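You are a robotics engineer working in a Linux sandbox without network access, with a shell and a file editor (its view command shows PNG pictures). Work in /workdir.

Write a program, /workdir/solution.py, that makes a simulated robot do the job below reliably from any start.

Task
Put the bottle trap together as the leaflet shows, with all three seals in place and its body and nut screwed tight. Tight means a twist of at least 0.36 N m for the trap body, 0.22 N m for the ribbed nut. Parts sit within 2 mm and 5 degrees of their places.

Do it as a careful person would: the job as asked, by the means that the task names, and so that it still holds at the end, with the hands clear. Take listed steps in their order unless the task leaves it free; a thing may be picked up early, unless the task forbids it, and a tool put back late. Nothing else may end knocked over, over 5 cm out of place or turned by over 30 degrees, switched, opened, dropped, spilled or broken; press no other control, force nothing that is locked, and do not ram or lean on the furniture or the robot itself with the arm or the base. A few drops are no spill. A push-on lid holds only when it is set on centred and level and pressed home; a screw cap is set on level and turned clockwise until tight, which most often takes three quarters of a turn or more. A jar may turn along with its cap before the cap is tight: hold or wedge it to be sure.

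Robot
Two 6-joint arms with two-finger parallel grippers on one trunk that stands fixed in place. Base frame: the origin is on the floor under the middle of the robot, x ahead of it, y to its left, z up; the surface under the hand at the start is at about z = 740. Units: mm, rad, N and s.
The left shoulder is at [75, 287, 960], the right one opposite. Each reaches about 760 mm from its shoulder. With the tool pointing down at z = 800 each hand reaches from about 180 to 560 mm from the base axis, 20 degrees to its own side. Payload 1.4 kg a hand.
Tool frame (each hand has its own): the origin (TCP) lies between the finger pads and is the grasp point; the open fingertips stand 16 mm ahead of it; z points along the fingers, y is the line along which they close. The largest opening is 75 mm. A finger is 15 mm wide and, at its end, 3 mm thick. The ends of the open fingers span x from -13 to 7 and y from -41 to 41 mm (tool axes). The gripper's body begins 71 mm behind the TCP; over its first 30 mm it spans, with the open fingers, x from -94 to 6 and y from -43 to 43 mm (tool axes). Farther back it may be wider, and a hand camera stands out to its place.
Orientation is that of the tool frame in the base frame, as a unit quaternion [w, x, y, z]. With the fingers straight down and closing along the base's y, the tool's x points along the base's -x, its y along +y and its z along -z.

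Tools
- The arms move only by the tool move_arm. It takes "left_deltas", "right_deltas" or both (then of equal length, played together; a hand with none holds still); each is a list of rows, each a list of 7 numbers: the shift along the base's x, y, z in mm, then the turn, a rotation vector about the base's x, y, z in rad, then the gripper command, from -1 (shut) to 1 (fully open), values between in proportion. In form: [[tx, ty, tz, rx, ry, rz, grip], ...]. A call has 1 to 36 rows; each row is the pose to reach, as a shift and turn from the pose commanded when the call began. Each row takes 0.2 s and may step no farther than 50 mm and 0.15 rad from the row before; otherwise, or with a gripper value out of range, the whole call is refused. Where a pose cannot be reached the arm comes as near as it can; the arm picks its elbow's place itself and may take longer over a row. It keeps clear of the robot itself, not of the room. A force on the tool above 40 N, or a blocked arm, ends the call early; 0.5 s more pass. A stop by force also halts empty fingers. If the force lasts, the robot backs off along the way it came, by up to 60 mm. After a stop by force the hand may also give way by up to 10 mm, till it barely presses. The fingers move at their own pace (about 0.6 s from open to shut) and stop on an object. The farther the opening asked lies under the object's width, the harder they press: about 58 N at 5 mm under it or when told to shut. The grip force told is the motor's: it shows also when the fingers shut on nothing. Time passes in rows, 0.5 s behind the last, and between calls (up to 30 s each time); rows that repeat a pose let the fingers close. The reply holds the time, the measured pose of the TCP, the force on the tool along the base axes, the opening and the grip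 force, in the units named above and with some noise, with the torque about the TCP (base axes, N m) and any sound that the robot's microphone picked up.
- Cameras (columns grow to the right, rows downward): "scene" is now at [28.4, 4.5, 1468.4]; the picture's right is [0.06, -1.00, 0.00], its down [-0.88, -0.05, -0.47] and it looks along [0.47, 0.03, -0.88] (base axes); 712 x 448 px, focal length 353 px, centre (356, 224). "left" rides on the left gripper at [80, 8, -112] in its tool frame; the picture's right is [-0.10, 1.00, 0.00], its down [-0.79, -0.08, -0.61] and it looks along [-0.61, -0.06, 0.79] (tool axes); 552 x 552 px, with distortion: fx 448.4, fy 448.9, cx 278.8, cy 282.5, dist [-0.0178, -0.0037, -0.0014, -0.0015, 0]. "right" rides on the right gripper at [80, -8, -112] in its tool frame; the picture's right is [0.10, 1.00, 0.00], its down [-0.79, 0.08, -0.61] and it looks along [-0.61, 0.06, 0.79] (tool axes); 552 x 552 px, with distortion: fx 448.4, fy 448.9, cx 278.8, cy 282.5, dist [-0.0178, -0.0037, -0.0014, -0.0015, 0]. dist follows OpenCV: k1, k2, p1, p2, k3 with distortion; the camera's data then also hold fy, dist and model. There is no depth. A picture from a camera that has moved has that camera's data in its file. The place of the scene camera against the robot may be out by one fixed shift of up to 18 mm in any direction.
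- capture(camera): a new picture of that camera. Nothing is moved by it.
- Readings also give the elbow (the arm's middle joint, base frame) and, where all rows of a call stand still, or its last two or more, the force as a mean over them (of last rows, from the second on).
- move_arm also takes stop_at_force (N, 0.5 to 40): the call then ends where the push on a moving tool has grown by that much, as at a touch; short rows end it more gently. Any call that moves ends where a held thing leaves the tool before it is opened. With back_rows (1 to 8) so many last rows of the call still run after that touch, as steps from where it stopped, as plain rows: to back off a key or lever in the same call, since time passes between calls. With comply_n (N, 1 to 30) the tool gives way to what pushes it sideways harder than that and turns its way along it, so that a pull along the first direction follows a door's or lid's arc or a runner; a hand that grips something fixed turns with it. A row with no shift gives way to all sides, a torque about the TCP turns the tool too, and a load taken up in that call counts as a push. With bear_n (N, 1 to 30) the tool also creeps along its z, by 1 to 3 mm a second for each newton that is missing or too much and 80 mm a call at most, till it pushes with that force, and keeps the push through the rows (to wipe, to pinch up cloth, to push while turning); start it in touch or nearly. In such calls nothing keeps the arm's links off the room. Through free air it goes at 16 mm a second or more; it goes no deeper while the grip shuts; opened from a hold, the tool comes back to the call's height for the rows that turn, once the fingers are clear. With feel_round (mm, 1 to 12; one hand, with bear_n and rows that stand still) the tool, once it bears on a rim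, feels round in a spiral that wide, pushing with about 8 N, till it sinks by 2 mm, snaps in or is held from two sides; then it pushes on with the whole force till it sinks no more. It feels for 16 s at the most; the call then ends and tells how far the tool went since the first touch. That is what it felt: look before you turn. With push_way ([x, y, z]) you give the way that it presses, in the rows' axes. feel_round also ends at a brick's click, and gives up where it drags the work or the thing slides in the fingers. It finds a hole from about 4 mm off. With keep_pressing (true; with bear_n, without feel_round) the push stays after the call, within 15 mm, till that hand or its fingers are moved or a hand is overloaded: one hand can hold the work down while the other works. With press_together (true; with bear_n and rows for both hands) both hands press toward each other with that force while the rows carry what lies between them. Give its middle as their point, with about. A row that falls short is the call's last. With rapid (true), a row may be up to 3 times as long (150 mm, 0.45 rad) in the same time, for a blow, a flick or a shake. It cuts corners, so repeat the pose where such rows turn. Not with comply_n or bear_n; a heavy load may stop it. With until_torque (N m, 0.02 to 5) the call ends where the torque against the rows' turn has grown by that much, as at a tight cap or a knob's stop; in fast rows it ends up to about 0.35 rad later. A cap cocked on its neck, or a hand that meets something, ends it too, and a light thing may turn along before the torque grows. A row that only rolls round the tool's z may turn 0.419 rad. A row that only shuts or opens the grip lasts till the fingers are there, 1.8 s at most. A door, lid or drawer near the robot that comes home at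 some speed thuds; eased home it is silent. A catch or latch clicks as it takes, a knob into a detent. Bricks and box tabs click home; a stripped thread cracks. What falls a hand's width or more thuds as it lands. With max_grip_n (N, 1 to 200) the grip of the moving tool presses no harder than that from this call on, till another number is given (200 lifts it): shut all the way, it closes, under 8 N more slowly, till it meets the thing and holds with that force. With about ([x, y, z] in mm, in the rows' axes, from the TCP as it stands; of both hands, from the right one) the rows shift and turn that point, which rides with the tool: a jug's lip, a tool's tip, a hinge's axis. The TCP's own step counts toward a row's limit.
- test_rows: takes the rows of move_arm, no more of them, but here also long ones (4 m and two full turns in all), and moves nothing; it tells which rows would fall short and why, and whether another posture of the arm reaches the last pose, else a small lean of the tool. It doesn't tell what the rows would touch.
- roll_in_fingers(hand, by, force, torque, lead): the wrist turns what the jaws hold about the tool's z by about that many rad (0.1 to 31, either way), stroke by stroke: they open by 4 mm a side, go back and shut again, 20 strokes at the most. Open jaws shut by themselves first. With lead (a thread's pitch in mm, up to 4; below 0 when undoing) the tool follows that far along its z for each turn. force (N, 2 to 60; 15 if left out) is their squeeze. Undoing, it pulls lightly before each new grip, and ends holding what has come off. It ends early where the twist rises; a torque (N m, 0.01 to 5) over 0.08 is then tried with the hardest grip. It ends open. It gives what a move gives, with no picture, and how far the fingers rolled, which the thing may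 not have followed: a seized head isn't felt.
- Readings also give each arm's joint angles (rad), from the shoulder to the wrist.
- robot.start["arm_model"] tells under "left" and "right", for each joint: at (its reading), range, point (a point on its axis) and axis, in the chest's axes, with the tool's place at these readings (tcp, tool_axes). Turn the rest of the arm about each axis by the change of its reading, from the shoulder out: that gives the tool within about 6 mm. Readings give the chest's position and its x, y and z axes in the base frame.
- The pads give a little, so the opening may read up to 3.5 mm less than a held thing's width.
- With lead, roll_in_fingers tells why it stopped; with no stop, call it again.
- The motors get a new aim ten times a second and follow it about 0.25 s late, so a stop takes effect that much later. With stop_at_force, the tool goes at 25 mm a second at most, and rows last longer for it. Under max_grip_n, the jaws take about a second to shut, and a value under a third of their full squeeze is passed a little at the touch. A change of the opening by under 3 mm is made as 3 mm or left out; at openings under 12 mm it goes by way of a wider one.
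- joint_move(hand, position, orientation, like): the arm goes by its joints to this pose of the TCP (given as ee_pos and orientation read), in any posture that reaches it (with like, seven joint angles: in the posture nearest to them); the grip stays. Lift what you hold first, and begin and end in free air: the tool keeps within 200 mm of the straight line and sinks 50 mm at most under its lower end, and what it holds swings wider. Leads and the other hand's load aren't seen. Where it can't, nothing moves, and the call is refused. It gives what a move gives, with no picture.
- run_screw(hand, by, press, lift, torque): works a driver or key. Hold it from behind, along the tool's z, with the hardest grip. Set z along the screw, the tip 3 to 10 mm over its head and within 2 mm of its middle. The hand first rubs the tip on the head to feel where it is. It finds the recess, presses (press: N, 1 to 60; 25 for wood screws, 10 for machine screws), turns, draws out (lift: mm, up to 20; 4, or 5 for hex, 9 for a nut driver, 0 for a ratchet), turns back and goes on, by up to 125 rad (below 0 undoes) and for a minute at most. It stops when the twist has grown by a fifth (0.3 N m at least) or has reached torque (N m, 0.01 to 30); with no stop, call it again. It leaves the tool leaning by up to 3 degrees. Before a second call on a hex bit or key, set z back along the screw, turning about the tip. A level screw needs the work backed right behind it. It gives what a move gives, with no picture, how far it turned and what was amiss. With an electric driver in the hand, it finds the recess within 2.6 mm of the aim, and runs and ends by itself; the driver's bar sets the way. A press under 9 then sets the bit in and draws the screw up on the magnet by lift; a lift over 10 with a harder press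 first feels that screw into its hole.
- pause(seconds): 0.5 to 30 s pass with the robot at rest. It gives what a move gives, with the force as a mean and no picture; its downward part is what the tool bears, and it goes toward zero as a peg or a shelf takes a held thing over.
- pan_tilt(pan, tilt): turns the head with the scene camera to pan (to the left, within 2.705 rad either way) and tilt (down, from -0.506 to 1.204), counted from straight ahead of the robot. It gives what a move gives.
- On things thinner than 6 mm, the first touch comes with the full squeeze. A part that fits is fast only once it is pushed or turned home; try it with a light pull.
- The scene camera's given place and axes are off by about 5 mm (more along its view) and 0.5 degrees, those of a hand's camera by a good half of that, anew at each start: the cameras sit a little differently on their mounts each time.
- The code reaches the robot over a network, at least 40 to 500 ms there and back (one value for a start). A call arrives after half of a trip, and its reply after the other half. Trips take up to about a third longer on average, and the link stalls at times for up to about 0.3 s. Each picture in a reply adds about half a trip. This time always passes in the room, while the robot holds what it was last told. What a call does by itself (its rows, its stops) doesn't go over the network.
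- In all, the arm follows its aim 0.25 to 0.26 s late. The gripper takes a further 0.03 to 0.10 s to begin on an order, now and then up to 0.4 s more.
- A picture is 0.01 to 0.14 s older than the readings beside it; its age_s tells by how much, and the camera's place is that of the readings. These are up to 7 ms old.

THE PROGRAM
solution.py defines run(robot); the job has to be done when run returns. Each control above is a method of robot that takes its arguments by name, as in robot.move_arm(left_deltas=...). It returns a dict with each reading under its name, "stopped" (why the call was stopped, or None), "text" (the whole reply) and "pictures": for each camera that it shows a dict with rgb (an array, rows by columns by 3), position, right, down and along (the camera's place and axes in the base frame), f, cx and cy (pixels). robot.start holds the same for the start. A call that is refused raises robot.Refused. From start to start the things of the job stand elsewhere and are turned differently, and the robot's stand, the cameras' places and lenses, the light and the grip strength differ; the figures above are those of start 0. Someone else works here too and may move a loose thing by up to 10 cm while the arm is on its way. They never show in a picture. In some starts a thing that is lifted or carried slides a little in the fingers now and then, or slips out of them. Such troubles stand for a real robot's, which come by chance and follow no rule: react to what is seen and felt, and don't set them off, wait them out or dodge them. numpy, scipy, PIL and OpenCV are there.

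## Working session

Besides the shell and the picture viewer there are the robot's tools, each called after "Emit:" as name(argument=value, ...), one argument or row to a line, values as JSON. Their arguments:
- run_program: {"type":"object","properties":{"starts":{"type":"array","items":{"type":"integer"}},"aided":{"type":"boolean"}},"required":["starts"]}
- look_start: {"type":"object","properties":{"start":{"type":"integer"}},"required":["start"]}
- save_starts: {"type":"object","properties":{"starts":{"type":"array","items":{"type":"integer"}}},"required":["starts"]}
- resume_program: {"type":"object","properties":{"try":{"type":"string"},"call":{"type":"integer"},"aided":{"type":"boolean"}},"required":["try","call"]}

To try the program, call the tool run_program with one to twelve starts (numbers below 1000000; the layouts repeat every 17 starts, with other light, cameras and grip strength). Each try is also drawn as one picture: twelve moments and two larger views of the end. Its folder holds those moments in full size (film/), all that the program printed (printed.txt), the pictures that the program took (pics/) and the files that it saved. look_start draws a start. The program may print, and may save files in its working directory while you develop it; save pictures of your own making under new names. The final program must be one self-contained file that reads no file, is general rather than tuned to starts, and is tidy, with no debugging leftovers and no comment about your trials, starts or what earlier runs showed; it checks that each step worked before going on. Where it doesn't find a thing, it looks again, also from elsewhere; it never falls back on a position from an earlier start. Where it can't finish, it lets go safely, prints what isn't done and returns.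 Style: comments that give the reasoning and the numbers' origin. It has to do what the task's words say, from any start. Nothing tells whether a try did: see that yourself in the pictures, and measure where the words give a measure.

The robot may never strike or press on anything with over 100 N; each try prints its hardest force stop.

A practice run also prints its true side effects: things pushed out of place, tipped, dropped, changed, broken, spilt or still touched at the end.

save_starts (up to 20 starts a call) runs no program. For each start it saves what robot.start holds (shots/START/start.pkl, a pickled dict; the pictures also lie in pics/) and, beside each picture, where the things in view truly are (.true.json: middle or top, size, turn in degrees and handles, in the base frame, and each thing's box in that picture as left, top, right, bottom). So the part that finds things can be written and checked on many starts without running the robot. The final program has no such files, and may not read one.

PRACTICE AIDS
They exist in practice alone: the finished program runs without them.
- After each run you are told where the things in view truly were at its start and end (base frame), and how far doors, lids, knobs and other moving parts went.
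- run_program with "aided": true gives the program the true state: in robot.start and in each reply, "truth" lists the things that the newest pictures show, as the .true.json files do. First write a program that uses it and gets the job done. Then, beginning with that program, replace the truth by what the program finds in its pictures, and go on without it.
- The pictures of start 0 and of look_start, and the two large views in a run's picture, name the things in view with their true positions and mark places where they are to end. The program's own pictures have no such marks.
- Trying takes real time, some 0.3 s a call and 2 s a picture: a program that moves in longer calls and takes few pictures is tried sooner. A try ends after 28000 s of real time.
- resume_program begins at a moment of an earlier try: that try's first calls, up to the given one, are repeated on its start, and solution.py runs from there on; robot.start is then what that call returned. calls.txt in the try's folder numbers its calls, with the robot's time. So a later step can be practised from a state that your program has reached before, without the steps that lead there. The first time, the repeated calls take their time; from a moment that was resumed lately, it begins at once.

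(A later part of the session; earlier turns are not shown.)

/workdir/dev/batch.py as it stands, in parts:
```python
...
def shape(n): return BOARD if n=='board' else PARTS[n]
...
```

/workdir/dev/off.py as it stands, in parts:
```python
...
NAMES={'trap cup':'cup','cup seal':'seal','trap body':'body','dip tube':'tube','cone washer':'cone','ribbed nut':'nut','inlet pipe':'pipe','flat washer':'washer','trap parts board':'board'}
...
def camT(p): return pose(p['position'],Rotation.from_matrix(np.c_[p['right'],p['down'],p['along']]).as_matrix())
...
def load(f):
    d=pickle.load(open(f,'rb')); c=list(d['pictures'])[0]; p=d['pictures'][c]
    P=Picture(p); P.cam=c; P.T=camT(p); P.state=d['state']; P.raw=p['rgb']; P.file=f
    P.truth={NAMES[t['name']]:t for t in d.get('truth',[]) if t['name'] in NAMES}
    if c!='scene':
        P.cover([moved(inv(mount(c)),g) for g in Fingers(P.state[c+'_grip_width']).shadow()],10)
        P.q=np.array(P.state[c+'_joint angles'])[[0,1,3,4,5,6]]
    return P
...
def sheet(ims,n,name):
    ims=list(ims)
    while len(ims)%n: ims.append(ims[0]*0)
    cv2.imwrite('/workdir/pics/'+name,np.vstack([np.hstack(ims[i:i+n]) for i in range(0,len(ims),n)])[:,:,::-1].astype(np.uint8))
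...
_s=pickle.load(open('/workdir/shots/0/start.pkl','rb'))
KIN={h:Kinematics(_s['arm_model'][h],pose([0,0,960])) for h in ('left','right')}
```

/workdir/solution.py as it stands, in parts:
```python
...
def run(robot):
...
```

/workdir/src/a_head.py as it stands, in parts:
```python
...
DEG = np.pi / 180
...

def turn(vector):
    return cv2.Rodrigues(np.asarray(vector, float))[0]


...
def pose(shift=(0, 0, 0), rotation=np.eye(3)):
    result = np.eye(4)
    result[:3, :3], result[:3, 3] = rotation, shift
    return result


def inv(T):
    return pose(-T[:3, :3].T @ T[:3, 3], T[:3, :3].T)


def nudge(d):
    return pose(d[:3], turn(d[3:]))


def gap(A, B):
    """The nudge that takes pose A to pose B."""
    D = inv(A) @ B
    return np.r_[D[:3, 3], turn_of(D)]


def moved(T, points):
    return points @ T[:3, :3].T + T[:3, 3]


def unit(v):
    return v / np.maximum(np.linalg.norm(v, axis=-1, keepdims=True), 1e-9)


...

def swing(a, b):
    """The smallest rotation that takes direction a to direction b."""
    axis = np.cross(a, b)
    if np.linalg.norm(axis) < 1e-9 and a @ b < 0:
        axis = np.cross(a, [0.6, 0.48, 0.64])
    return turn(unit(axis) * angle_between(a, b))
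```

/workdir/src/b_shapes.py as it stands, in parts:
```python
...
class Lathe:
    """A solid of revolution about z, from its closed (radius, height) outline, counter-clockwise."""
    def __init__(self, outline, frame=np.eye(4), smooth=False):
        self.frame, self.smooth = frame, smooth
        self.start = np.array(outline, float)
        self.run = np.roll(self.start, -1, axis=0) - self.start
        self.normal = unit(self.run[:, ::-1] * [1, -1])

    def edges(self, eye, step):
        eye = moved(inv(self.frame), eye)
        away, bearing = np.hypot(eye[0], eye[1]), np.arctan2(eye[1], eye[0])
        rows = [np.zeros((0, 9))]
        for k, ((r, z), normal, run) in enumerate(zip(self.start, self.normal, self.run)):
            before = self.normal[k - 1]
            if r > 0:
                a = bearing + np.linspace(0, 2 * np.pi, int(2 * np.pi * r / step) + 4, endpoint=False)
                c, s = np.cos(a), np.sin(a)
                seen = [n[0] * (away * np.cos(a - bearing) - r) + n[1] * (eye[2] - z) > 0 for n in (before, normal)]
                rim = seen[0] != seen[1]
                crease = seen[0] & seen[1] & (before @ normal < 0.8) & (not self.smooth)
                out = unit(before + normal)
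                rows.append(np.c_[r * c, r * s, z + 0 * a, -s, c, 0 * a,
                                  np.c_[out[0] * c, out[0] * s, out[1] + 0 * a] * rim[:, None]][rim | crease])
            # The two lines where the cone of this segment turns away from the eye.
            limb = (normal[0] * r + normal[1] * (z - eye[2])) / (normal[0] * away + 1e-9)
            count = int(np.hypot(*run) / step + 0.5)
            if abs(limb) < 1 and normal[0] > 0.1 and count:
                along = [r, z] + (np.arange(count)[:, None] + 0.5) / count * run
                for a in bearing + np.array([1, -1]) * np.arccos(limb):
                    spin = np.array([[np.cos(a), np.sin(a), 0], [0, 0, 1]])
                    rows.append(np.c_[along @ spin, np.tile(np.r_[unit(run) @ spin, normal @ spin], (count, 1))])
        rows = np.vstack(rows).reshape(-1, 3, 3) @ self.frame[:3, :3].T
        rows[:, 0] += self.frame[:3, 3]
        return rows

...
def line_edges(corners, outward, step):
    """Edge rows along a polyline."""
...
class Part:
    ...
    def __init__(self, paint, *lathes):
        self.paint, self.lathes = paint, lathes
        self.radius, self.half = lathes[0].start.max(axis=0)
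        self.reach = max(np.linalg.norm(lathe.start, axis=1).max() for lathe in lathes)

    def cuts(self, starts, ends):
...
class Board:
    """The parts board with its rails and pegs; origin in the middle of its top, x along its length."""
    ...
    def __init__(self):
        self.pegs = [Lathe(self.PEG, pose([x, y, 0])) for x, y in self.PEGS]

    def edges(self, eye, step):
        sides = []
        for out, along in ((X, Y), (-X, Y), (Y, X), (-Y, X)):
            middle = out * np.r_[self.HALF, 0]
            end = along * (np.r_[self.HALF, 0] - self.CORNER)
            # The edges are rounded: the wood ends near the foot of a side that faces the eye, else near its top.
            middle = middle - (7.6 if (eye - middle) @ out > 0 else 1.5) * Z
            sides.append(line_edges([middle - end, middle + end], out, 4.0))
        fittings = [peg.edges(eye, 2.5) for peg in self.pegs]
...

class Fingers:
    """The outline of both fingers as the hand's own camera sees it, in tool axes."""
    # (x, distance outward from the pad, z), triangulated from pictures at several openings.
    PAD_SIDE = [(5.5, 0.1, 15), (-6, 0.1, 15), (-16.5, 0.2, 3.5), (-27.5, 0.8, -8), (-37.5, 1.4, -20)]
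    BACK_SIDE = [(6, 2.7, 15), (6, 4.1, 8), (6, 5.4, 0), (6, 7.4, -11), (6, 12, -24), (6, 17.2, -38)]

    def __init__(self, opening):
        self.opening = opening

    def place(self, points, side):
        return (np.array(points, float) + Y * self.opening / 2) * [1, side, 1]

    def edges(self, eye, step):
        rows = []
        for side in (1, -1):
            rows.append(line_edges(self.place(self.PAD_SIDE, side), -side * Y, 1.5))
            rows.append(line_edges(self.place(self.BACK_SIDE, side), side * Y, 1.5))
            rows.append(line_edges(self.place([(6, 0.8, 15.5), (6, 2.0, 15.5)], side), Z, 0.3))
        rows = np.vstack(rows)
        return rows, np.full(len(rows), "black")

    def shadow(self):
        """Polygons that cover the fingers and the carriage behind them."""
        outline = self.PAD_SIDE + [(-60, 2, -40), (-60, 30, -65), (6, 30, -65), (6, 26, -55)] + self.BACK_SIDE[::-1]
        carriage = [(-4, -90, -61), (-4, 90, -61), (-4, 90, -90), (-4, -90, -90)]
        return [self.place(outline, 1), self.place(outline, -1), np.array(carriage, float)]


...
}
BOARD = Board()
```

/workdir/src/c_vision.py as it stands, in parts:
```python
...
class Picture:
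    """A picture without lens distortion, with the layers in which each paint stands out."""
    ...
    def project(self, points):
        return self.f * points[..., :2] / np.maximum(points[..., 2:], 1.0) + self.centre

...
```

View /workdir/pics/a.png

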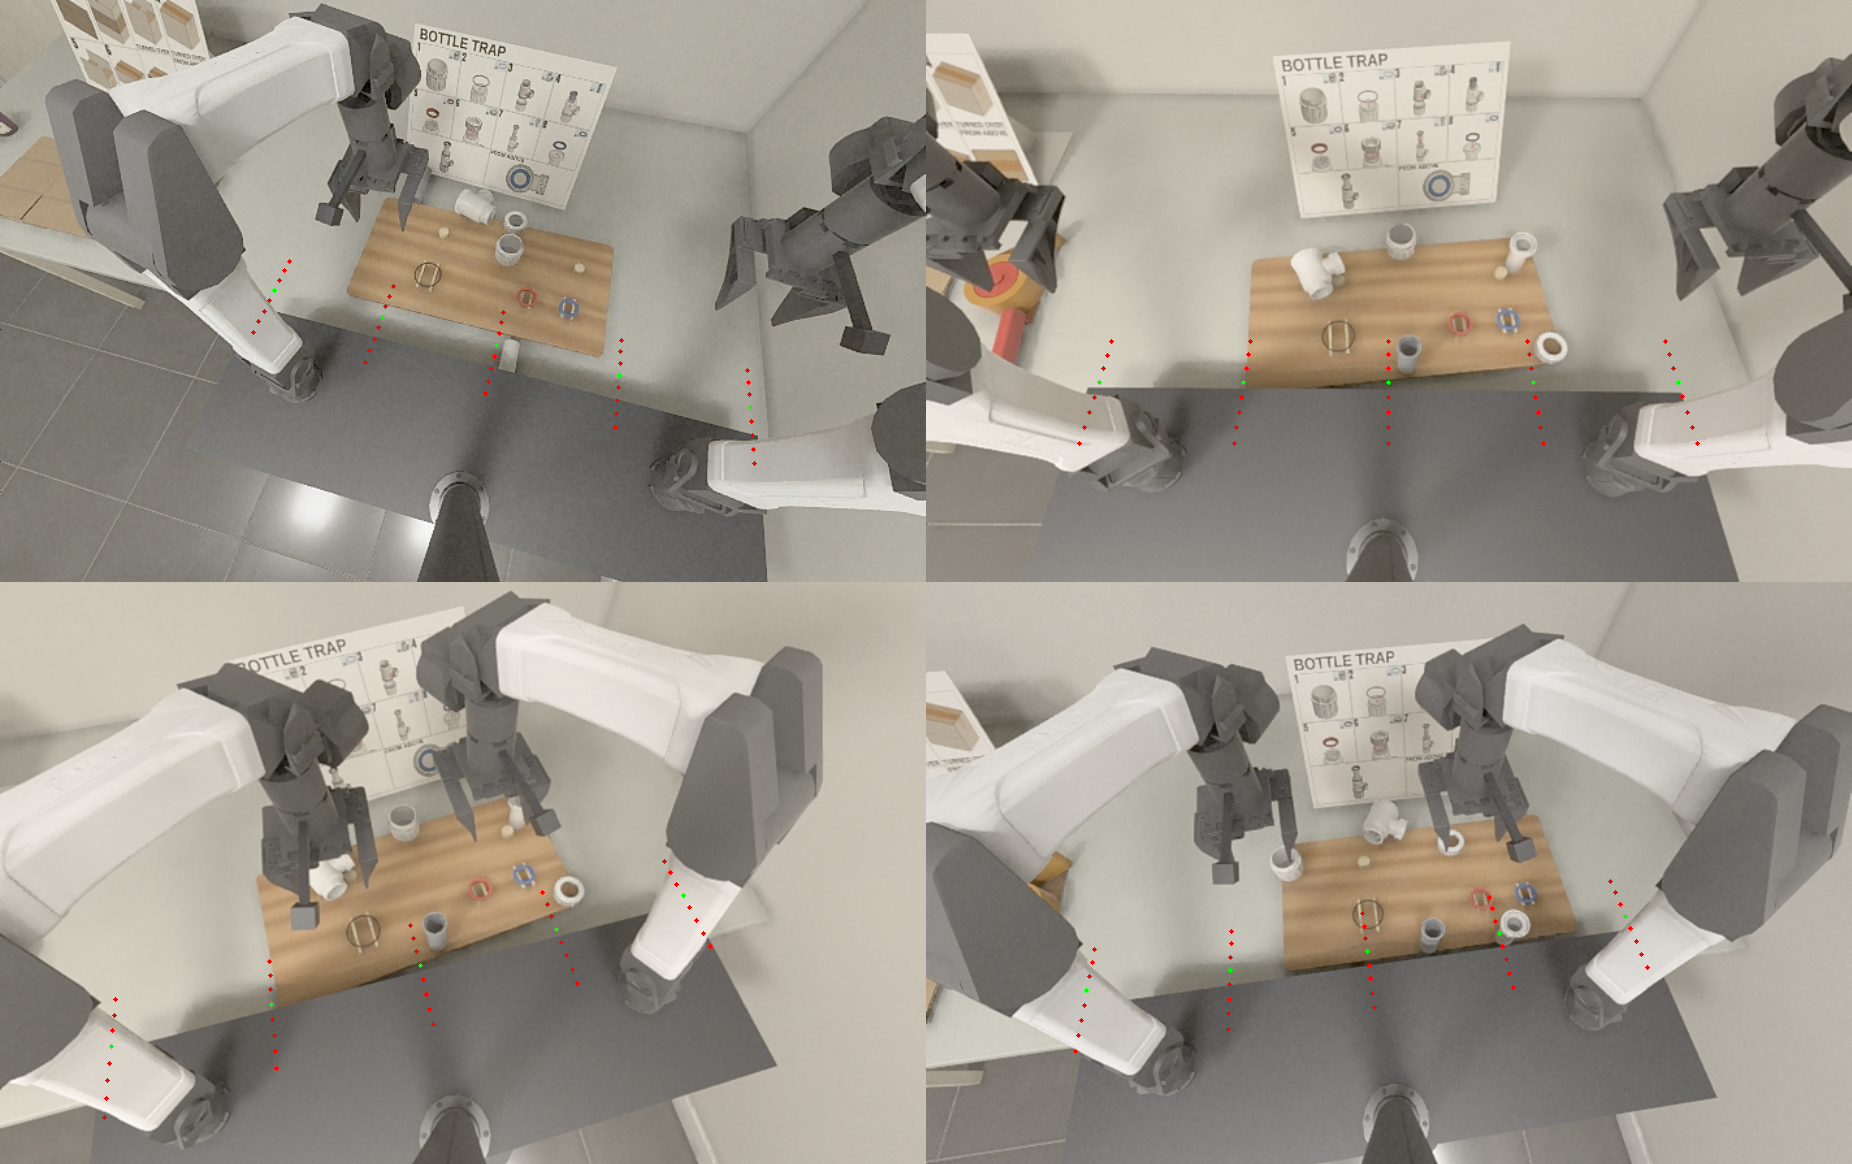

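```bash
cd /workdir; cat > dev/t10.py <<'EOF'
exec(open('/workdir/dev/off.py').read())
import json
ims=[]
for k in range(17):
    th={}
    for c in ('scene','left','right'):
        for t in json.load(open(f'shots/{k}/pics/000_{c}.true.json'))['things']: th[t['name']]=t
    if k==0: print(th['trap leaflet'])
    b=th['trap parts board']; key='middle' if 'middle' in b else 'centre'; yk=[x for x in b if 'turn' in x or 'yaw' in x][0]
    B=pose(b[key][:2]+[750],turn(Z*b[yk]*DEG)); l=th.get('trap leaflet')
    print(k,b[key],b[yk],'leaf',moved(inv(B),np.array(l[key])).round(),l[yk]-b[yk],' '.join('%s(%d,%d)'%(NAMES[n],*moved(inv(B),np.array(t[key]))[:2]) for n,t in th.items() if n in NAMES and NAMES[n] in('cup','body','tube','nut','pipe')))
    p=pickle.load(open(f'shots/{k}/start.pkl','rb'))['pictures']['scene']
    P=Picture(p); T=camT(p); im=(255*(p['rgb']/255)**.7).astype(np.uint8)
    for x in (400,500,600,700):
        for y in range(-200,500,25):
            u=(P.project(moved(inv(T)@B,np.array([x,y,-10]))))
            cv2.circle(im,tuple(int(a) for a in u),1,(255,0,0) if x!=500 else (0,255,0),-1)
    ims.append(im[:330,330:])
sheet(ims,5,'a.png')
EOF
python dev/t10.py
```

```text
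Traceback (most recent call last):
  File "/workdir/dev/t10.py", line 8, in <module>
    if k==0: print(th['trap leaflet'])
                   ~~^^^^^^^^^^^^^^^^
KeyError: 'trap leaflet'
```

```bash
cd /workdir; python - <<'EOF'
import json
for t in json.load(open('shots/0/pics/000_scene.true.json'))['things']: print(t)
EOF
grep -h -o "trap parts board[^;]*;[^;]*" runs/*/*.txt | head; ls runs/007_start1 | grep -v cap_; python - <<'EOF'
import pickle,glob
for r in ('002_start1','003_start3','004_start1','006_start12'):
    th={}
    for f in glob.glob(f'/workdir/runs/{r}/cap*pkl'):
        for t in pickle.load(open(f,'rb')).get('truth',[]): th[t['name']]=t
    print(r,th.get('trap leaflet'),th['trap parts board'])
EOF
```

```text
{'name': 'trap cup', 'centre': [447.0, -210.0, 777.0], 'size': [60.0, 60.0, 54.0], 'yaw': -107.0, 'tilt': 0, 'foot_top_z': [750.0, 804.0], 'box': [449, 196, 479, 227]}
{'name': 'cup seal', 'centre': [374.0, 176.0, 761.0], 'size': [60.0, 60.0, 4.0], 'yaw': -85.0, 'tilt': 0, 'foot_top_z': [759.0, 762.0], 'box': [281, 222, 307, 246]}
{'name': 'dip tube', 'centre': [522.0, 172.0, 798.0], 'size': [38.0, 38.0, 97.0], 'yaw': 132.0, 'tilt': 0, 'foot_top_z': [750.0, 847.0]}
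{'name': 'cone washer', 'centre': [394.0, -44.0, 763.0], 'size': [44.0, 44.0, 8.0], 'yaw': -85.0, 'tilt': 0, 'foot_top_z': [759.0, 767.0], 'box': [380, 221, 400, 239]}
{'name': 'inlet pipe', 'centre': [275.0, -123.0, 760.0], 'size': [48.0, 48.0, 83.0], 'yaw': -79.0, 'tilt': 84, 'foot_top_z': [722.0, 798.0], 'box': [417, 262, 441, 306]}
{'name': 'flat washer', 'centre': [403.0, -133.0, 761.0], 'size': [41.0, 41.0, 4.0], 'yaw': -85.0, 'tilt': 0, 'foot_top_z': [759.0, 763.0], 'box': [420, 222, 438, 238]}
{'name': 'trap body', 'centre': [364.0, 268.0, 776.0], 'size': [87.0, 60.0, 82.0], 'yaw': 84.0, 'tilt': 93, 'foot_top_z': [739.0, 814.0], 'box': [228, 213, 270, 255]}
{'name': 'ribbed nut', 'centre': [590.0, -41.0, 757.0], 'size': [54.0, 54.0, 19.0], 'yaw': -166.0, 'tilt': 17, 'foot_top_z': [739.0, 775.0], 'box': [380, 155, 401, 173]}
{'name': 'trap parts board', 'centre': [434.0, 66.0, 752.0], 'size': [560.0, 270.0, 24.0], 'yaw': -85.0, 'tilt': 0, 'foot_top_z': [740.0, 764.0], 'box': [218, 168, 470, 274]}
calls.txt
film
film.png
log.pkl
pics
printed.txt
solution.pyTraceback (most recent call last):
  File "<stdin>", line 6, in <module>
KeyError: 'trap parts board'
```

```bash
cd /workdir; cat > dev/t10.py <<'EOF'
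exec(open('/workdir/dev/off.py').read())
import json
ims=[]
for k in range(17):
    th={}
    for c in ('scene','left','right'):
        for t in json.load(open(f'shots/{k}/pics/000_{c}.true.json'))['things']: th[t['name']]=t
    b=th['trap parts board']; key='centre'; yk='yaw'
    B=pose(b[key][:2]+[750],turn(Z*b[yk]*DEG))
    print(k,b[key],b[yk],' '.join('%s(%d,%d)'%(NAMES[n],*moved(inv(B),np.array(t[key]))[:2]) for n,t in th.items() if n in NAMES and NAMES[n] in('cup','body','tube','nut','pipe')))
    p=pickle.load(open(f'shots/{k}/start.pkl','rb'))['pictures']['scene']
    P=Picture(p); T=camT(p); im=(255*(p['rgb']/255)**.7).astype(np.uint8)
    def dot(p,c): cv2.circle(im,tuple(int(a) for a in P.project(moved(inv(T)@B,np.array(p)))),1,c,-1)
    for x in (400,500,600,700):
        for y in range(-200,500,25): dot([x,y,-10],(255,0,0) if x!=500 else (0,255,0))
    for x in range(-210,211,30): dot([x,230,-10],(0,0,255)); dot([x,365,255],(0,0,255))
    ims.append(im[:330,200:680])
sheet(ims,4,'a.png')
EOF
python dev/t10.py
```

```text
0 [434.0, 66.0, 752.0] -85.0 cup(276,-11) tube(-97,96) pipe(174,-174) body(-207,-52) nut(120,146)
1 [345.0, -24.0, 752.0] -84.0 cup(17,127) tube(2,-111) pipe(232,67) body(-141,74) nut(259,-108)
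2 [355.0, 135.0, 752.0] -96.0 cup(-1,-60) tube(-44,45) pipe(267,65) body(-9,135) nut(-195,-5)
3 [396.0, 60.0, 752.0] -90.0 cup(45,45) tube(-205,184) pipe(95,-192) body(-47,148) nut(45,133)
4 [451.0, 81.0, 752.0] -94.0 cup(18,63) tube(-204,118) pipe(21,-89) body(-236,-76) nut(136,-125)
5 [411.0, -39.0, 752.0] -87.0 cup(74,101) tube(-339,79) pipe(7,-89) body(-164,77) nut(237,86)
6 [449.0, -32.0, 752.0] -93.0 cup(-33,17) tube(211,80) pipe(-6,-126) body(-304,73) nut(-40,141)
7 [395.0, -42.0, 752.0] -92.0 cup(-160,147) tube(59,-185) pipe(-52,47) body(-269,66) nut(41,141)
8 [334.0, -110.0, 752.0] -90.0 cup(-262,72) tube(-10,-122) pipe(132,-128) body(-56,137) nut(74,84)
9 [431.0, -25.0, 752.0] -84.0 cup(-186,107) tube(-48,-27) pipe(255,66) body(-250,-24) nut(77,121)
10 [379.0, 112.0, 752.0] -86.0 cup(294,13) tube(2,-72) pipe(-24,105) body(-207,88) nut(23,4)
11 [481.0, 114.0, 752.0] -93.0 cup(-27,75) tube(47,108) pipe(266,-109) body(-46,-151) nut(-140,-138)
12 [454.0, 14.0, 752.0] -82.0 cup(6,84) tube(-95,113) pipe(261,-120) body(-233,-32) nut(111,-132)
13 [450.0, 96.0, 752.0] -92.0 cup(-4,-53) tube(-18,92) pipe(120,130) body(-194,107) nut(49,47)
14 [442.0, -10.0, 752.0] -87.0 cup(108,-146) tube(18,-80) pipe(177,21) body(-98,29) nut(40,134)
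15 [334.0, -6.0, 752.0] -83.0 cup(-115,151) tube(148,-134) pipe(-7,-102) body(-138,41) nut(18,58)
16 [344.0, 2.0, 752.0] -91.0 cup(-20,129) tube(89,17) pipe(37,-108) body(-251,41) nut(245,-138)
```

View /workdir/pics/a.png

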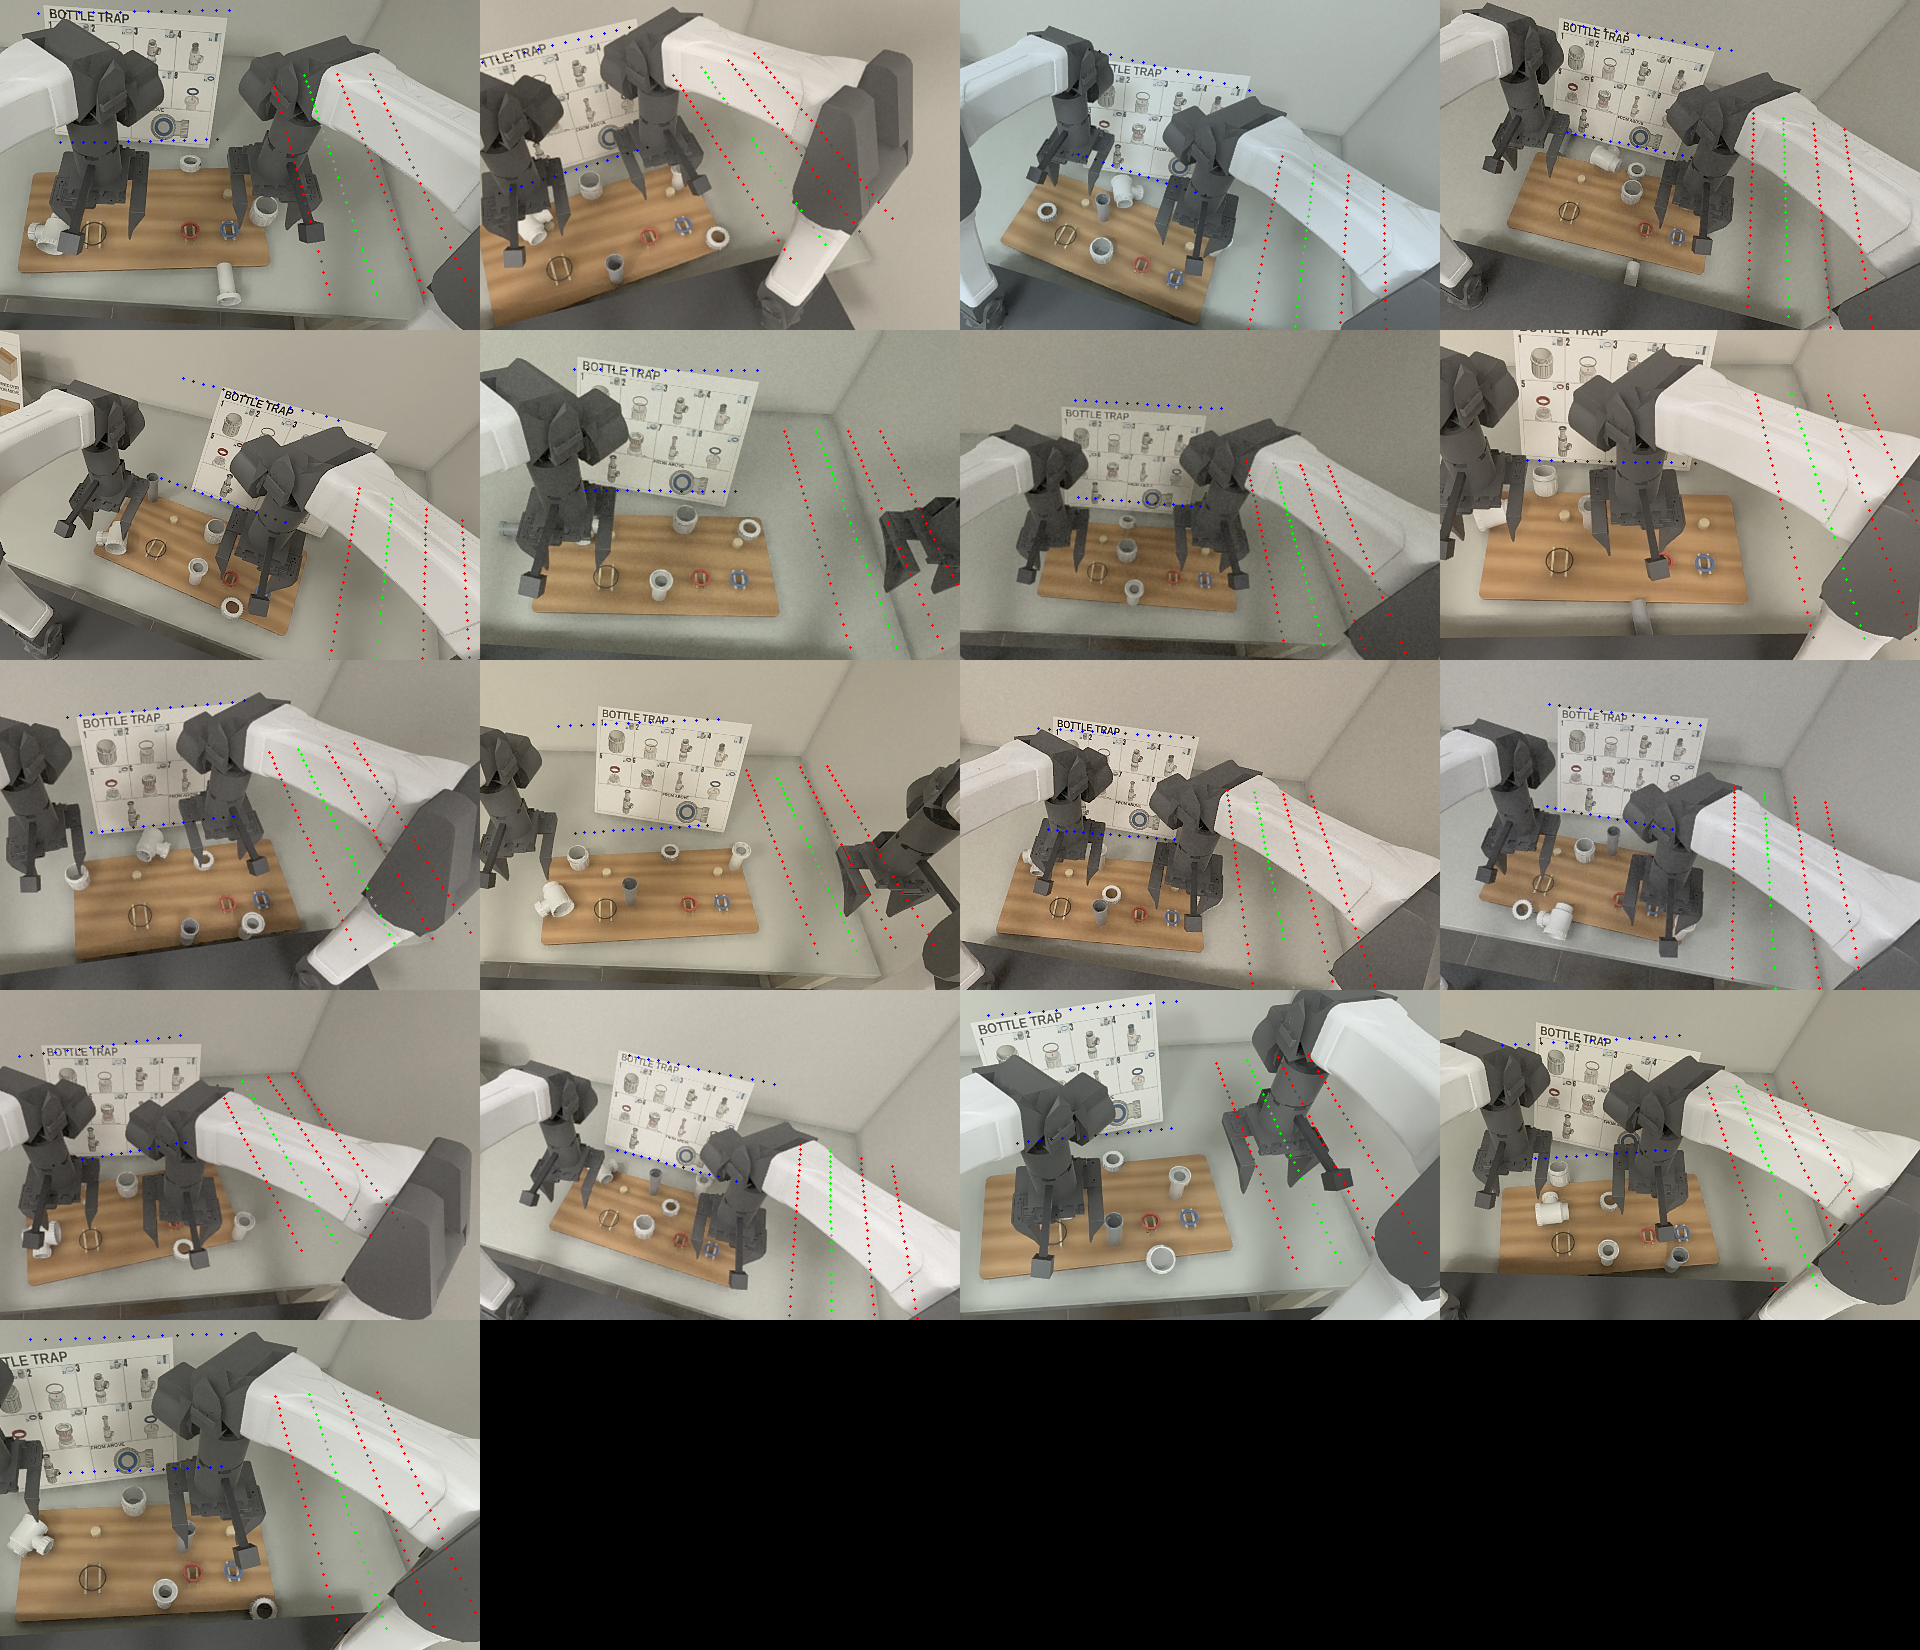

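```bash
cd /workdir; python - <<'EOF'
s=open('src/b_shapes.py').read()
s=s.replace("PAD_SIDE = [(5.5, 0.1, 15), (-6, 0.1, 15), (-16.5, 0.2, 3.5), (-27.5, 0.8, -8), (-37.5, 1.4, -20)]","PAD_SIDE = [(6, 0.1, 14.2), (-5.5, 0.1, 13.9), (-15.7, 0.2, 2.2), (-26.5, 0.8, -9.5), (-36.2, 1.4, -21.7)]")
s=s.replace("BACK_SIDE = [(6, 2.7, 15), (6, 4.1, 8), (6, 5.4, 0), (6, 7.4, -11), (6, 12, -24), (6, 17.2, -38)]","BACK_SIDE = [(6.5, 2.7, 14.2), (6.7, 4.1, 7.2), (6.8, 5.4, -0.8), (7.1, 7.4, -11.8), (7.3, 12, -24.8),\n                 (7.6, 17.2, -38.8)]")
s=s.replace("[(6, 0.8, 15.5), (6, 2.0, 15.5)]","[(6.5, 0.8, 14.7), (6.5, 2.0, 14.7)]")
s=s.replace('''class Fingers:''','''class Leaflet:
    """The A3 sheet, leaning back on its stand; origin on the table under the middle of its foot."""
    WIDTH, LENGTH = 420.0, 297.0
    UP = np.array([0, np.sin(28 * DEG), np.cos(28 * DEG)])

    def edges(self, eye, step):
        a, b = (side * self.WIDTH / 2 * X + 2 * Z for side in (-1, 1))
        up = self.LENGTH * self.UP
        rows = np.vstack([line_edges(ends, out, 8.0) for ends, out in
                          (([a, b], -self.UP), ([a + up, b + up], self.UP), ([a, a + up], -X), ([b, b + up], X))])
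        return rows, np.full(len(rows), "light")


class Fingers:''')
s=s.replace("BOARD = Board()","BOARD, LEAFLET = Board(), Leaflet()")
s=s.replace('''        self.normal = unit(self.run[:, ::-1] * [1, -1])
''','''        self.normal = unit(self.run[:, ::-1] * [1, -1])
        self.radius, self.low, self.high = self.start[:, 0].max(), self.start[:, 1].min(), self.start[:, 1].max()

    def distance(self, points):
        """From points to the cylinder round the solid."""
        points = moved(inv(self.frame), points)
        return box_distance(np.stack([np.hypot(points[..., 0], points[..., 1]), points[..., 2]], axis=-1),
                            (-self.radius, self.low), (self.radius, self.high))

    def skin(self):
        """Points on the outer rims, which stand for the solid when it is carried."""
        rims = self.start[(self.normal[:, 0] > 0.5) | (np.roll(self.normal, 1, axis=0)[:, 0] > 0.5)]
        rims = rims[np.unique(np.round(rims[:, 1] / 12), return_index=True)[1]]
        rims = np.vstack([rims, rims.mean(axis=0)])
        a = np.arange(10) * np.pi / 5
        return moved(self.frame, np.vstack([np.c_[r * np.cos(a), r * np.sin(a), z + 0 * a] for r, z in rims]))
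''')
s=s.replace('''        self.radius, self.half = lathes[0].start.max(axis=0)
        self.reach = max(np.linalg.norm(lathe.start, axis=1).max() for lathe in lathes)
''','''        self.radius, self.half = lathes[0].radius, lathes[0].high
        self.reach = max(np.linalg.norm(lathe.start, axis=1).max() for lathe in lathes)
        self.skin = np.vstack([lathe.skin() for lathe in lathes])

    def distance(self, points):
        return np.min([lathe.distance(points) for lathe in self.lathes], axis=0)
''')
s=s.replace('''        self.pegs = [Lathe(self.PEG, pose([x, y, 0])) for x, y in self.PEGS]
''','''        self.pegs = [Lathe(self.PEG, pose([x, y, 0])) for x, y in self.PEGS]

    def fittings_distance(self, points):
        rails = [box_distance(points, (x - 2.3, y - half, 0), (x + 2.3, y + half, 9)) for x, y, half in self.RAILS]
        return np.min(rails + [peg.distance(points) for peg in self.pegs], axis=0)

    def distance(self, points):
        return np.minimum(box_distance(points, np.r_[-self.HALF, -20], np.r_[self.HALF, 0]),
                          self.fittings_distance(points))
''')
s=s.replace('''    def edges(self, eye, step):
        a, b = (side''','''    def distance(self, points):
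        sheet = np.stack([points[..., 0], points @ np.cross(self.UP, X), points @ self.UP], axis=-1)
        return box_distance(sheet, (-self.WIDTH / 2, 0, -50), (self.WIDTH / 2, 100, self.LENGTH))

    def edges(self, eye, step):
        a, b = (side''')
open('src/b_shapes.py','w').write(s)
s=open('src/a_head.py').read()
s=s.replace('''def turn(vector):
    return cv2.Rodrigues(np.asarray(vector, float))[0]
''','''class Stuck(Exception):
    """A step cannot be done as planned."""


def turn(vector):
    return cv2.Rodrigues(np.asarray(vector, float))[0]
''')
s=s.replace('''def moved(T''','''def between(A, B, share):
    return A @ nudge(gap(A, B) * share)


def raised(T, height):
    return pose(height * Z) @ T


def adjoint(T):
    """Carries a nudge in T's own axes over to the axes that T is given in."""
    A = np.kron(np.eye(2), T[:3, :3])
    A[:3, 3:] = np.cross(T[:3, 3], T[:3, :3].T).T
    return A


def spread_of(shifts, degrees):
    """The covariance of a nudge with these standard deviations."""
    return np.diag(np.r_[np.broadcast_to(shifts, 3), np.broadcast_to(degrees, 3) * DEG] ** 2)


def moved(T''')
s=s.replace('''def swing(a, b):''','''def box_distance(points, low, high):
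    """From points to a box; negative inside it."""
    beyond = np.maximum(low - points, points - high)
    return np.sqrt(np.sum(np.maximum(beyond, 0) ** 2, axis=-1)) + np.minimum(beyond.max(axis=-1), 0)


def swing(a, b):''')
open('src/a_head.py','w').write(s)
EOF
cat > src/d_arm.py <<'EOF'
# ---------------------------------------------------------------------------------------------------------------
# The arms' kinematics.

DOWN = np.diag([-1.0, 1.0, -1.0])  # fingers straight down, closing along the base's y
JOINTS = [0, 1, 3, 4, 5, 6]        # the readings list seven joints; the third does not exist


class Kinematics:
    """A turret, three parallel pitch joints, and two wrist joints whose axes meet in a hub."""
    SQUARE = np.array([0, 0, 1, 1, 1, 0]) * np.pi / 2  # here all axes lie along the base's and the tool is DOWN

    def __init__(self, model, chest):
        self.range = np.array(model["range"])[JOINTS]
        self.at, self.points = np.array(model["at"])[JOINTS], np.array(model["point"])[JOINTS] + chest
        self.axes, self.tool = unit(np.array(model["axis"])[JOINTS]), pose(np.add(model["tcp"], chest))
        tool, points, axes = self.forward(self.SQUARE)
        # Keep the model in its square posture, without the rounding errors that would spoil the inverse.
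        self.at, self.points, self.axes, self.tool = self.SQUARE, points, axes.round(), pose(tool[:3, 3], DOWN)
        self.points[:, 1] = self.tool[1, 3] = points[:, 1].mean()
        self.points[5, 2] = points[4, 2]
        self.signs = self.axes.sum(axis=1)

    def forward(self, q):
        """Tool poses, joint points and joint axes for joint angles (..., 6)."""
        change = (np.asarray(q) - self.at)[..., None, None]
        cross = np.cross(np.eye(3), self.axes[:, None])
        turns = np.eye(3) + np.sin(change) * cross + (1 - np.cos(change)) * (cross @ cross)
        links = np.zeros(turns.shape[:-2] + (4, 4))
        links[..., :3, :3], links[..., 3, 3] = turns, 1
        links[..., :3, 3] = self.points - (turns @ self.points[..., None])[..., 0]
        for k in range(1, 6):
            links[..., k, :, :] = links[..., k - 1, :, :] @ links[..., k, :, :]
        points = (links[..., :3, :3] @ self.points[..., None])[..., 0] + links[..., :3, 3]
        return links[..., 5, :, :] @ self.tool, points, (links[..., :3, :3] @ self.axes[..., None])[..., 0]

    def inverse(self, T):
        """Joint angles (elbow up) for tool poses (..., 4, 4); out of reach, the elbow is beyond its range."""
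        turret, shoulder, elbow, wrist, _, hub = self.points
        R = T[..., :3, :3] @ DOWN
        out = T[..., :3, 3] + R @ (hub - self.tool[:3, 3]) - turret
        yaw = np.arctan2(out[..., 1], out[..., 0])
        c, s = np.cos(yaw)[..., None], np.sin(yaw)[..., None]
        ahead, aside = c * R[..., 0, :] + s * R[..., 1, :], c * R[..., 1, :] - s * R[..., 0, :]
        pitch = np.arctan2(ahead[..., 2], R[..., 2, 2])
        lean, roll = -np.arcsin(np.clip(aside[..., 2], -1, 1)), np.arctan2(aside[..., 0], aside[..., 1])
        # In the arm's plane a vector is the complex number z + ix, and a pitch turns it by that angle.
        upper, fore, neck, start = (v[2] + 1j * v[0] for v in (elbow - shoulder, wrist - elbow, wrist - hub,
                                                               shoulder - turret))
        span = out[..., 2] + 1j * np.hypot(out[..., 0], out[..., 1]) + neck * np.exp(1j * pitch) - start
        bend = np.arccos(np.clip((abs(span) ** 2 - abs(upper) ** 2 - abs(fore) ** 2) / (2 * abs(upper * fore)), -1, 1))
        second = bend - np.angle(fore / upper)
        first = np.angle(span / (upper + fore * np.exp(1j * second)))
        q = self.SQUARE + self.signs * np.stack([yaw, first, second, pitch - first - second, lean, roll], axis=-1)
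        q[..., 2] = np.where(bend > 0, q[..., 2], -1)
        return q

    def leeway(self, q):
        """How far the joints are from their ends, a stretched elbow and an aligned wrist; negative beyond them."""
        low, high = self.range.T + [[0, 0, 0.45, 0, 0.35, 0], [0, 0, 0, 0, -0.35, 0]]
        return np.minimum(q - low, high - q).min(axis=-1)

    def jacobian(self, q):
        """The tool's shift and turn (base axes) per turn of each joint."""
        tool, points, axes = self.forward(q)
        return np.concatenate([np.cross(axes, tool[..., None, :3, 3] - points), axes], axis=-1).swapaxes(-1, -2)

    def weight(self, q):
        """Roughly the torque (N m) of the arm's weight on each joint: 15 N at the elbow, 10 at wrist and hand."""
        tool, points, axes = self.forward(q)
        masses = [(points[..., 2, :], [0, 15, 0, 0, 0, 0]), (points[..., 3, :], [0, 10, 10, 0, 0, 0]),
                  (points[..., 5, :] + 60 * tool[..., :3, 2], [0, 10, 10, 10, 10, 0])]
        return sum(np.sum(np.cross(at[..., None, :] - points, -Z) * axes, axis=-1) * load for at, load in masses) / 1000


def gripper_balls(opening):
    """Balls (x, y, z, radius) in tool axes that fill the fingers, the gripper's body and the camera."""
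    rows = [(14.5, 1.5, (-5.5, 0, 5.5)), (7, 2.2, (-11, -3, 5)), (-3, 3, (-20, -8, 4)), (-13, 4, (-27, -12, 3)),
            (-25, 6, (-34, -16, 1)), (-38, 9, (-42, -22, -2)), (-54, 14, (-35, -7)), (-58, 10, (-84, -60))]
    fingers = [(x, side * (opening / 2 + r), z, r) for side in (1, -1) for z, r, xs in rows for x in xs]
    body = [(x, y, -82, 22) for x in (-72, -44, -16) for y in (-28, 0, 28)] + [(-44, 0, z, 33) for z in (-110, -140)]
    camera = [(x, 0, -125, 14) for x in (5, 30, 55)] + [(86, 0, -120, 27)]
    return np.array(fingers + body + camera, float)


EOF
cat > dev/t11.py <<'EOF'
exec(open('/workdir/dev/off.py').read())
rng=np.random.default_rng(0)
for k in (0,5,9):
  s=pickle.load(open(f'shots/{k}/start.pkl','rb'))
  for h in ('left','right'):
    K=Kinematics(s['arm_model'][h],np.array(s['chest position']))
    q=np.array([0.3,.5,1.6,.8,1.57,0])+rng.uniform(-1,1,(1000,6))*[1,.6,.6,.7,1,2]
    T=K.forward(q)[0]; e=np.abs(K.inverse(T)-q).max(1)
    print(h,K.points.round(1).tolist(),K.tool[:3,3],K.signs,(e>1e-6).sum(),K.forward(np.array(s[h+'_joint angles'])[JOINTS])[0][:3,3]-s[h+'_ee_pos'])
print(K.weight(q[:3]))
# highest downward TCP
for x in range(220,620,40): print(x,[max([z for z in range(740,1100,5) if K.leeway(K.inverse(pose([x,y,z],turn(Z*0.5)@DOWN)))>.05]+[0]) for y in range(-300,201,50)])
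EOF
sed -i "s/pose(\[0,0,960\])) for h/np.array([0,0,960.])) for h/" dev/off.py; python dev/t11.py
```

```text
left [[59.9, 300.0, 919.2], [79.8, 300.0, 960.1], [79.9, 300.0, 1224.2], [324.9, 300.0, 1284.1], [364.3, 300.0, 1210.2], [324.9, 300.0, 1210.2]] [ 280.89  299.99 1043.86] [-1.  1.  1.  1.  1.  1.] 0 [-0.3   0.1   0.01]
right [[59.9, -300.0, 919.2], [79.9, -300.0, 960.1], [79.9, -300.0, 1224.1], [324.9, -300.0, 1284.1], [364.4, -300.0, 1210.1], [324.8, -300.0, 1210.1]] [ 280.85 -299.98 1043.81] [ 1.  1.  1.  1. -1. -1.] 0 [-0.09 -0.15  0.18]
left [[59.9, 300.0, 919.2], [79.9, 300.0, 960.1], [79.9, 300.0, 1224.1], [324.8, 300.0, 1284.2], [364.4, 300.0, 1210.1], [324.9, 300.0, 1210.1]] [ 280.84  300.   1043.78] [-1.  1.  1.  1.  1.  1.] 0 [0.01 0.02 0.45]
right [[59.9, -300.0, 919.2], [79.9, -300.0, 960.1], [79.9, -300.0, 1224.1], [324.8, -300.0, 1284.1], [364.4, -300.0, 1210.1], [324.9, -300.0, 1210.1]] [ 280.89 -299.97 1043.77] [ 1.  1.  1.  1. -1. -1.] 0 [-0.17 -0.13  0.16]
left [[59.9, 300.1, 919.1], [79.9, 300.1, 960.0], [79.9, 300.1, 1224.0], [324.9, 300.1, 1284.0], [364.4, 300.1, 1210.0], [324.9, 300.1, 1210.0]] [ 280.87  300.11 1043.7 ] [-1.  1.  1.  1.  1.  1.] 0 [-0.03  0.13  0.32]
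right [[59.9, -299.9, 919.1], [79.9, -299.9, 960.0], [79.9, -299.9, 1224.0], [324.8, -299.9, 1284.1], [364.4, -299.9, 1210.0], [324.9, -299.9, 1210.0]] [ 280.9  -299.87 1043.69] [ 1.  1.  1.  1. -1. -1.] 0 [-0.36  0.38 -0.06]
[[ 0.    8.33  3.02 -0.46  0.23  0.  ]
 [ 0.    8.84  4.11 -0.4   0.38  0.  ]
 [ 0.    9.16  5.12  0.23  0.43  0.  ]]
220 [1010, 1015, 1020, 1020, 1020, 1010, 995, 970, 935, 855, 0]
260 [1020, 1020, 1020, 1020, 1015, 1005, 985, 955, 910, 770, 0]
300 [1020, 1020, 1020, 1015, 1005, 990, 970, 935, 875, 0, 0]
340 [1015, 1015, 1010, 1005, 990, 975, 945, 900, 770, 0, 0]
380 [1005, 1000, 995, 985, 970, 950, 915, 840, 0, 0, 0]
420 [985, 985, 975, 965, 945, 910, 855, 0, 0, 0, 0]
460 [960, 955, 945, 925, 900, 840, 0, 0, 0, 0, 0]
500 [915, 910, 895, 865, 775, 0, 0, 0, 0, 0, 0]
540 [825, 800, 0, 0, 0, 0, 0, 0, 0, 0, 0]
580 [0, 0, 0, 0, 0, 0, 0, 0, 0, 0, 0]
```

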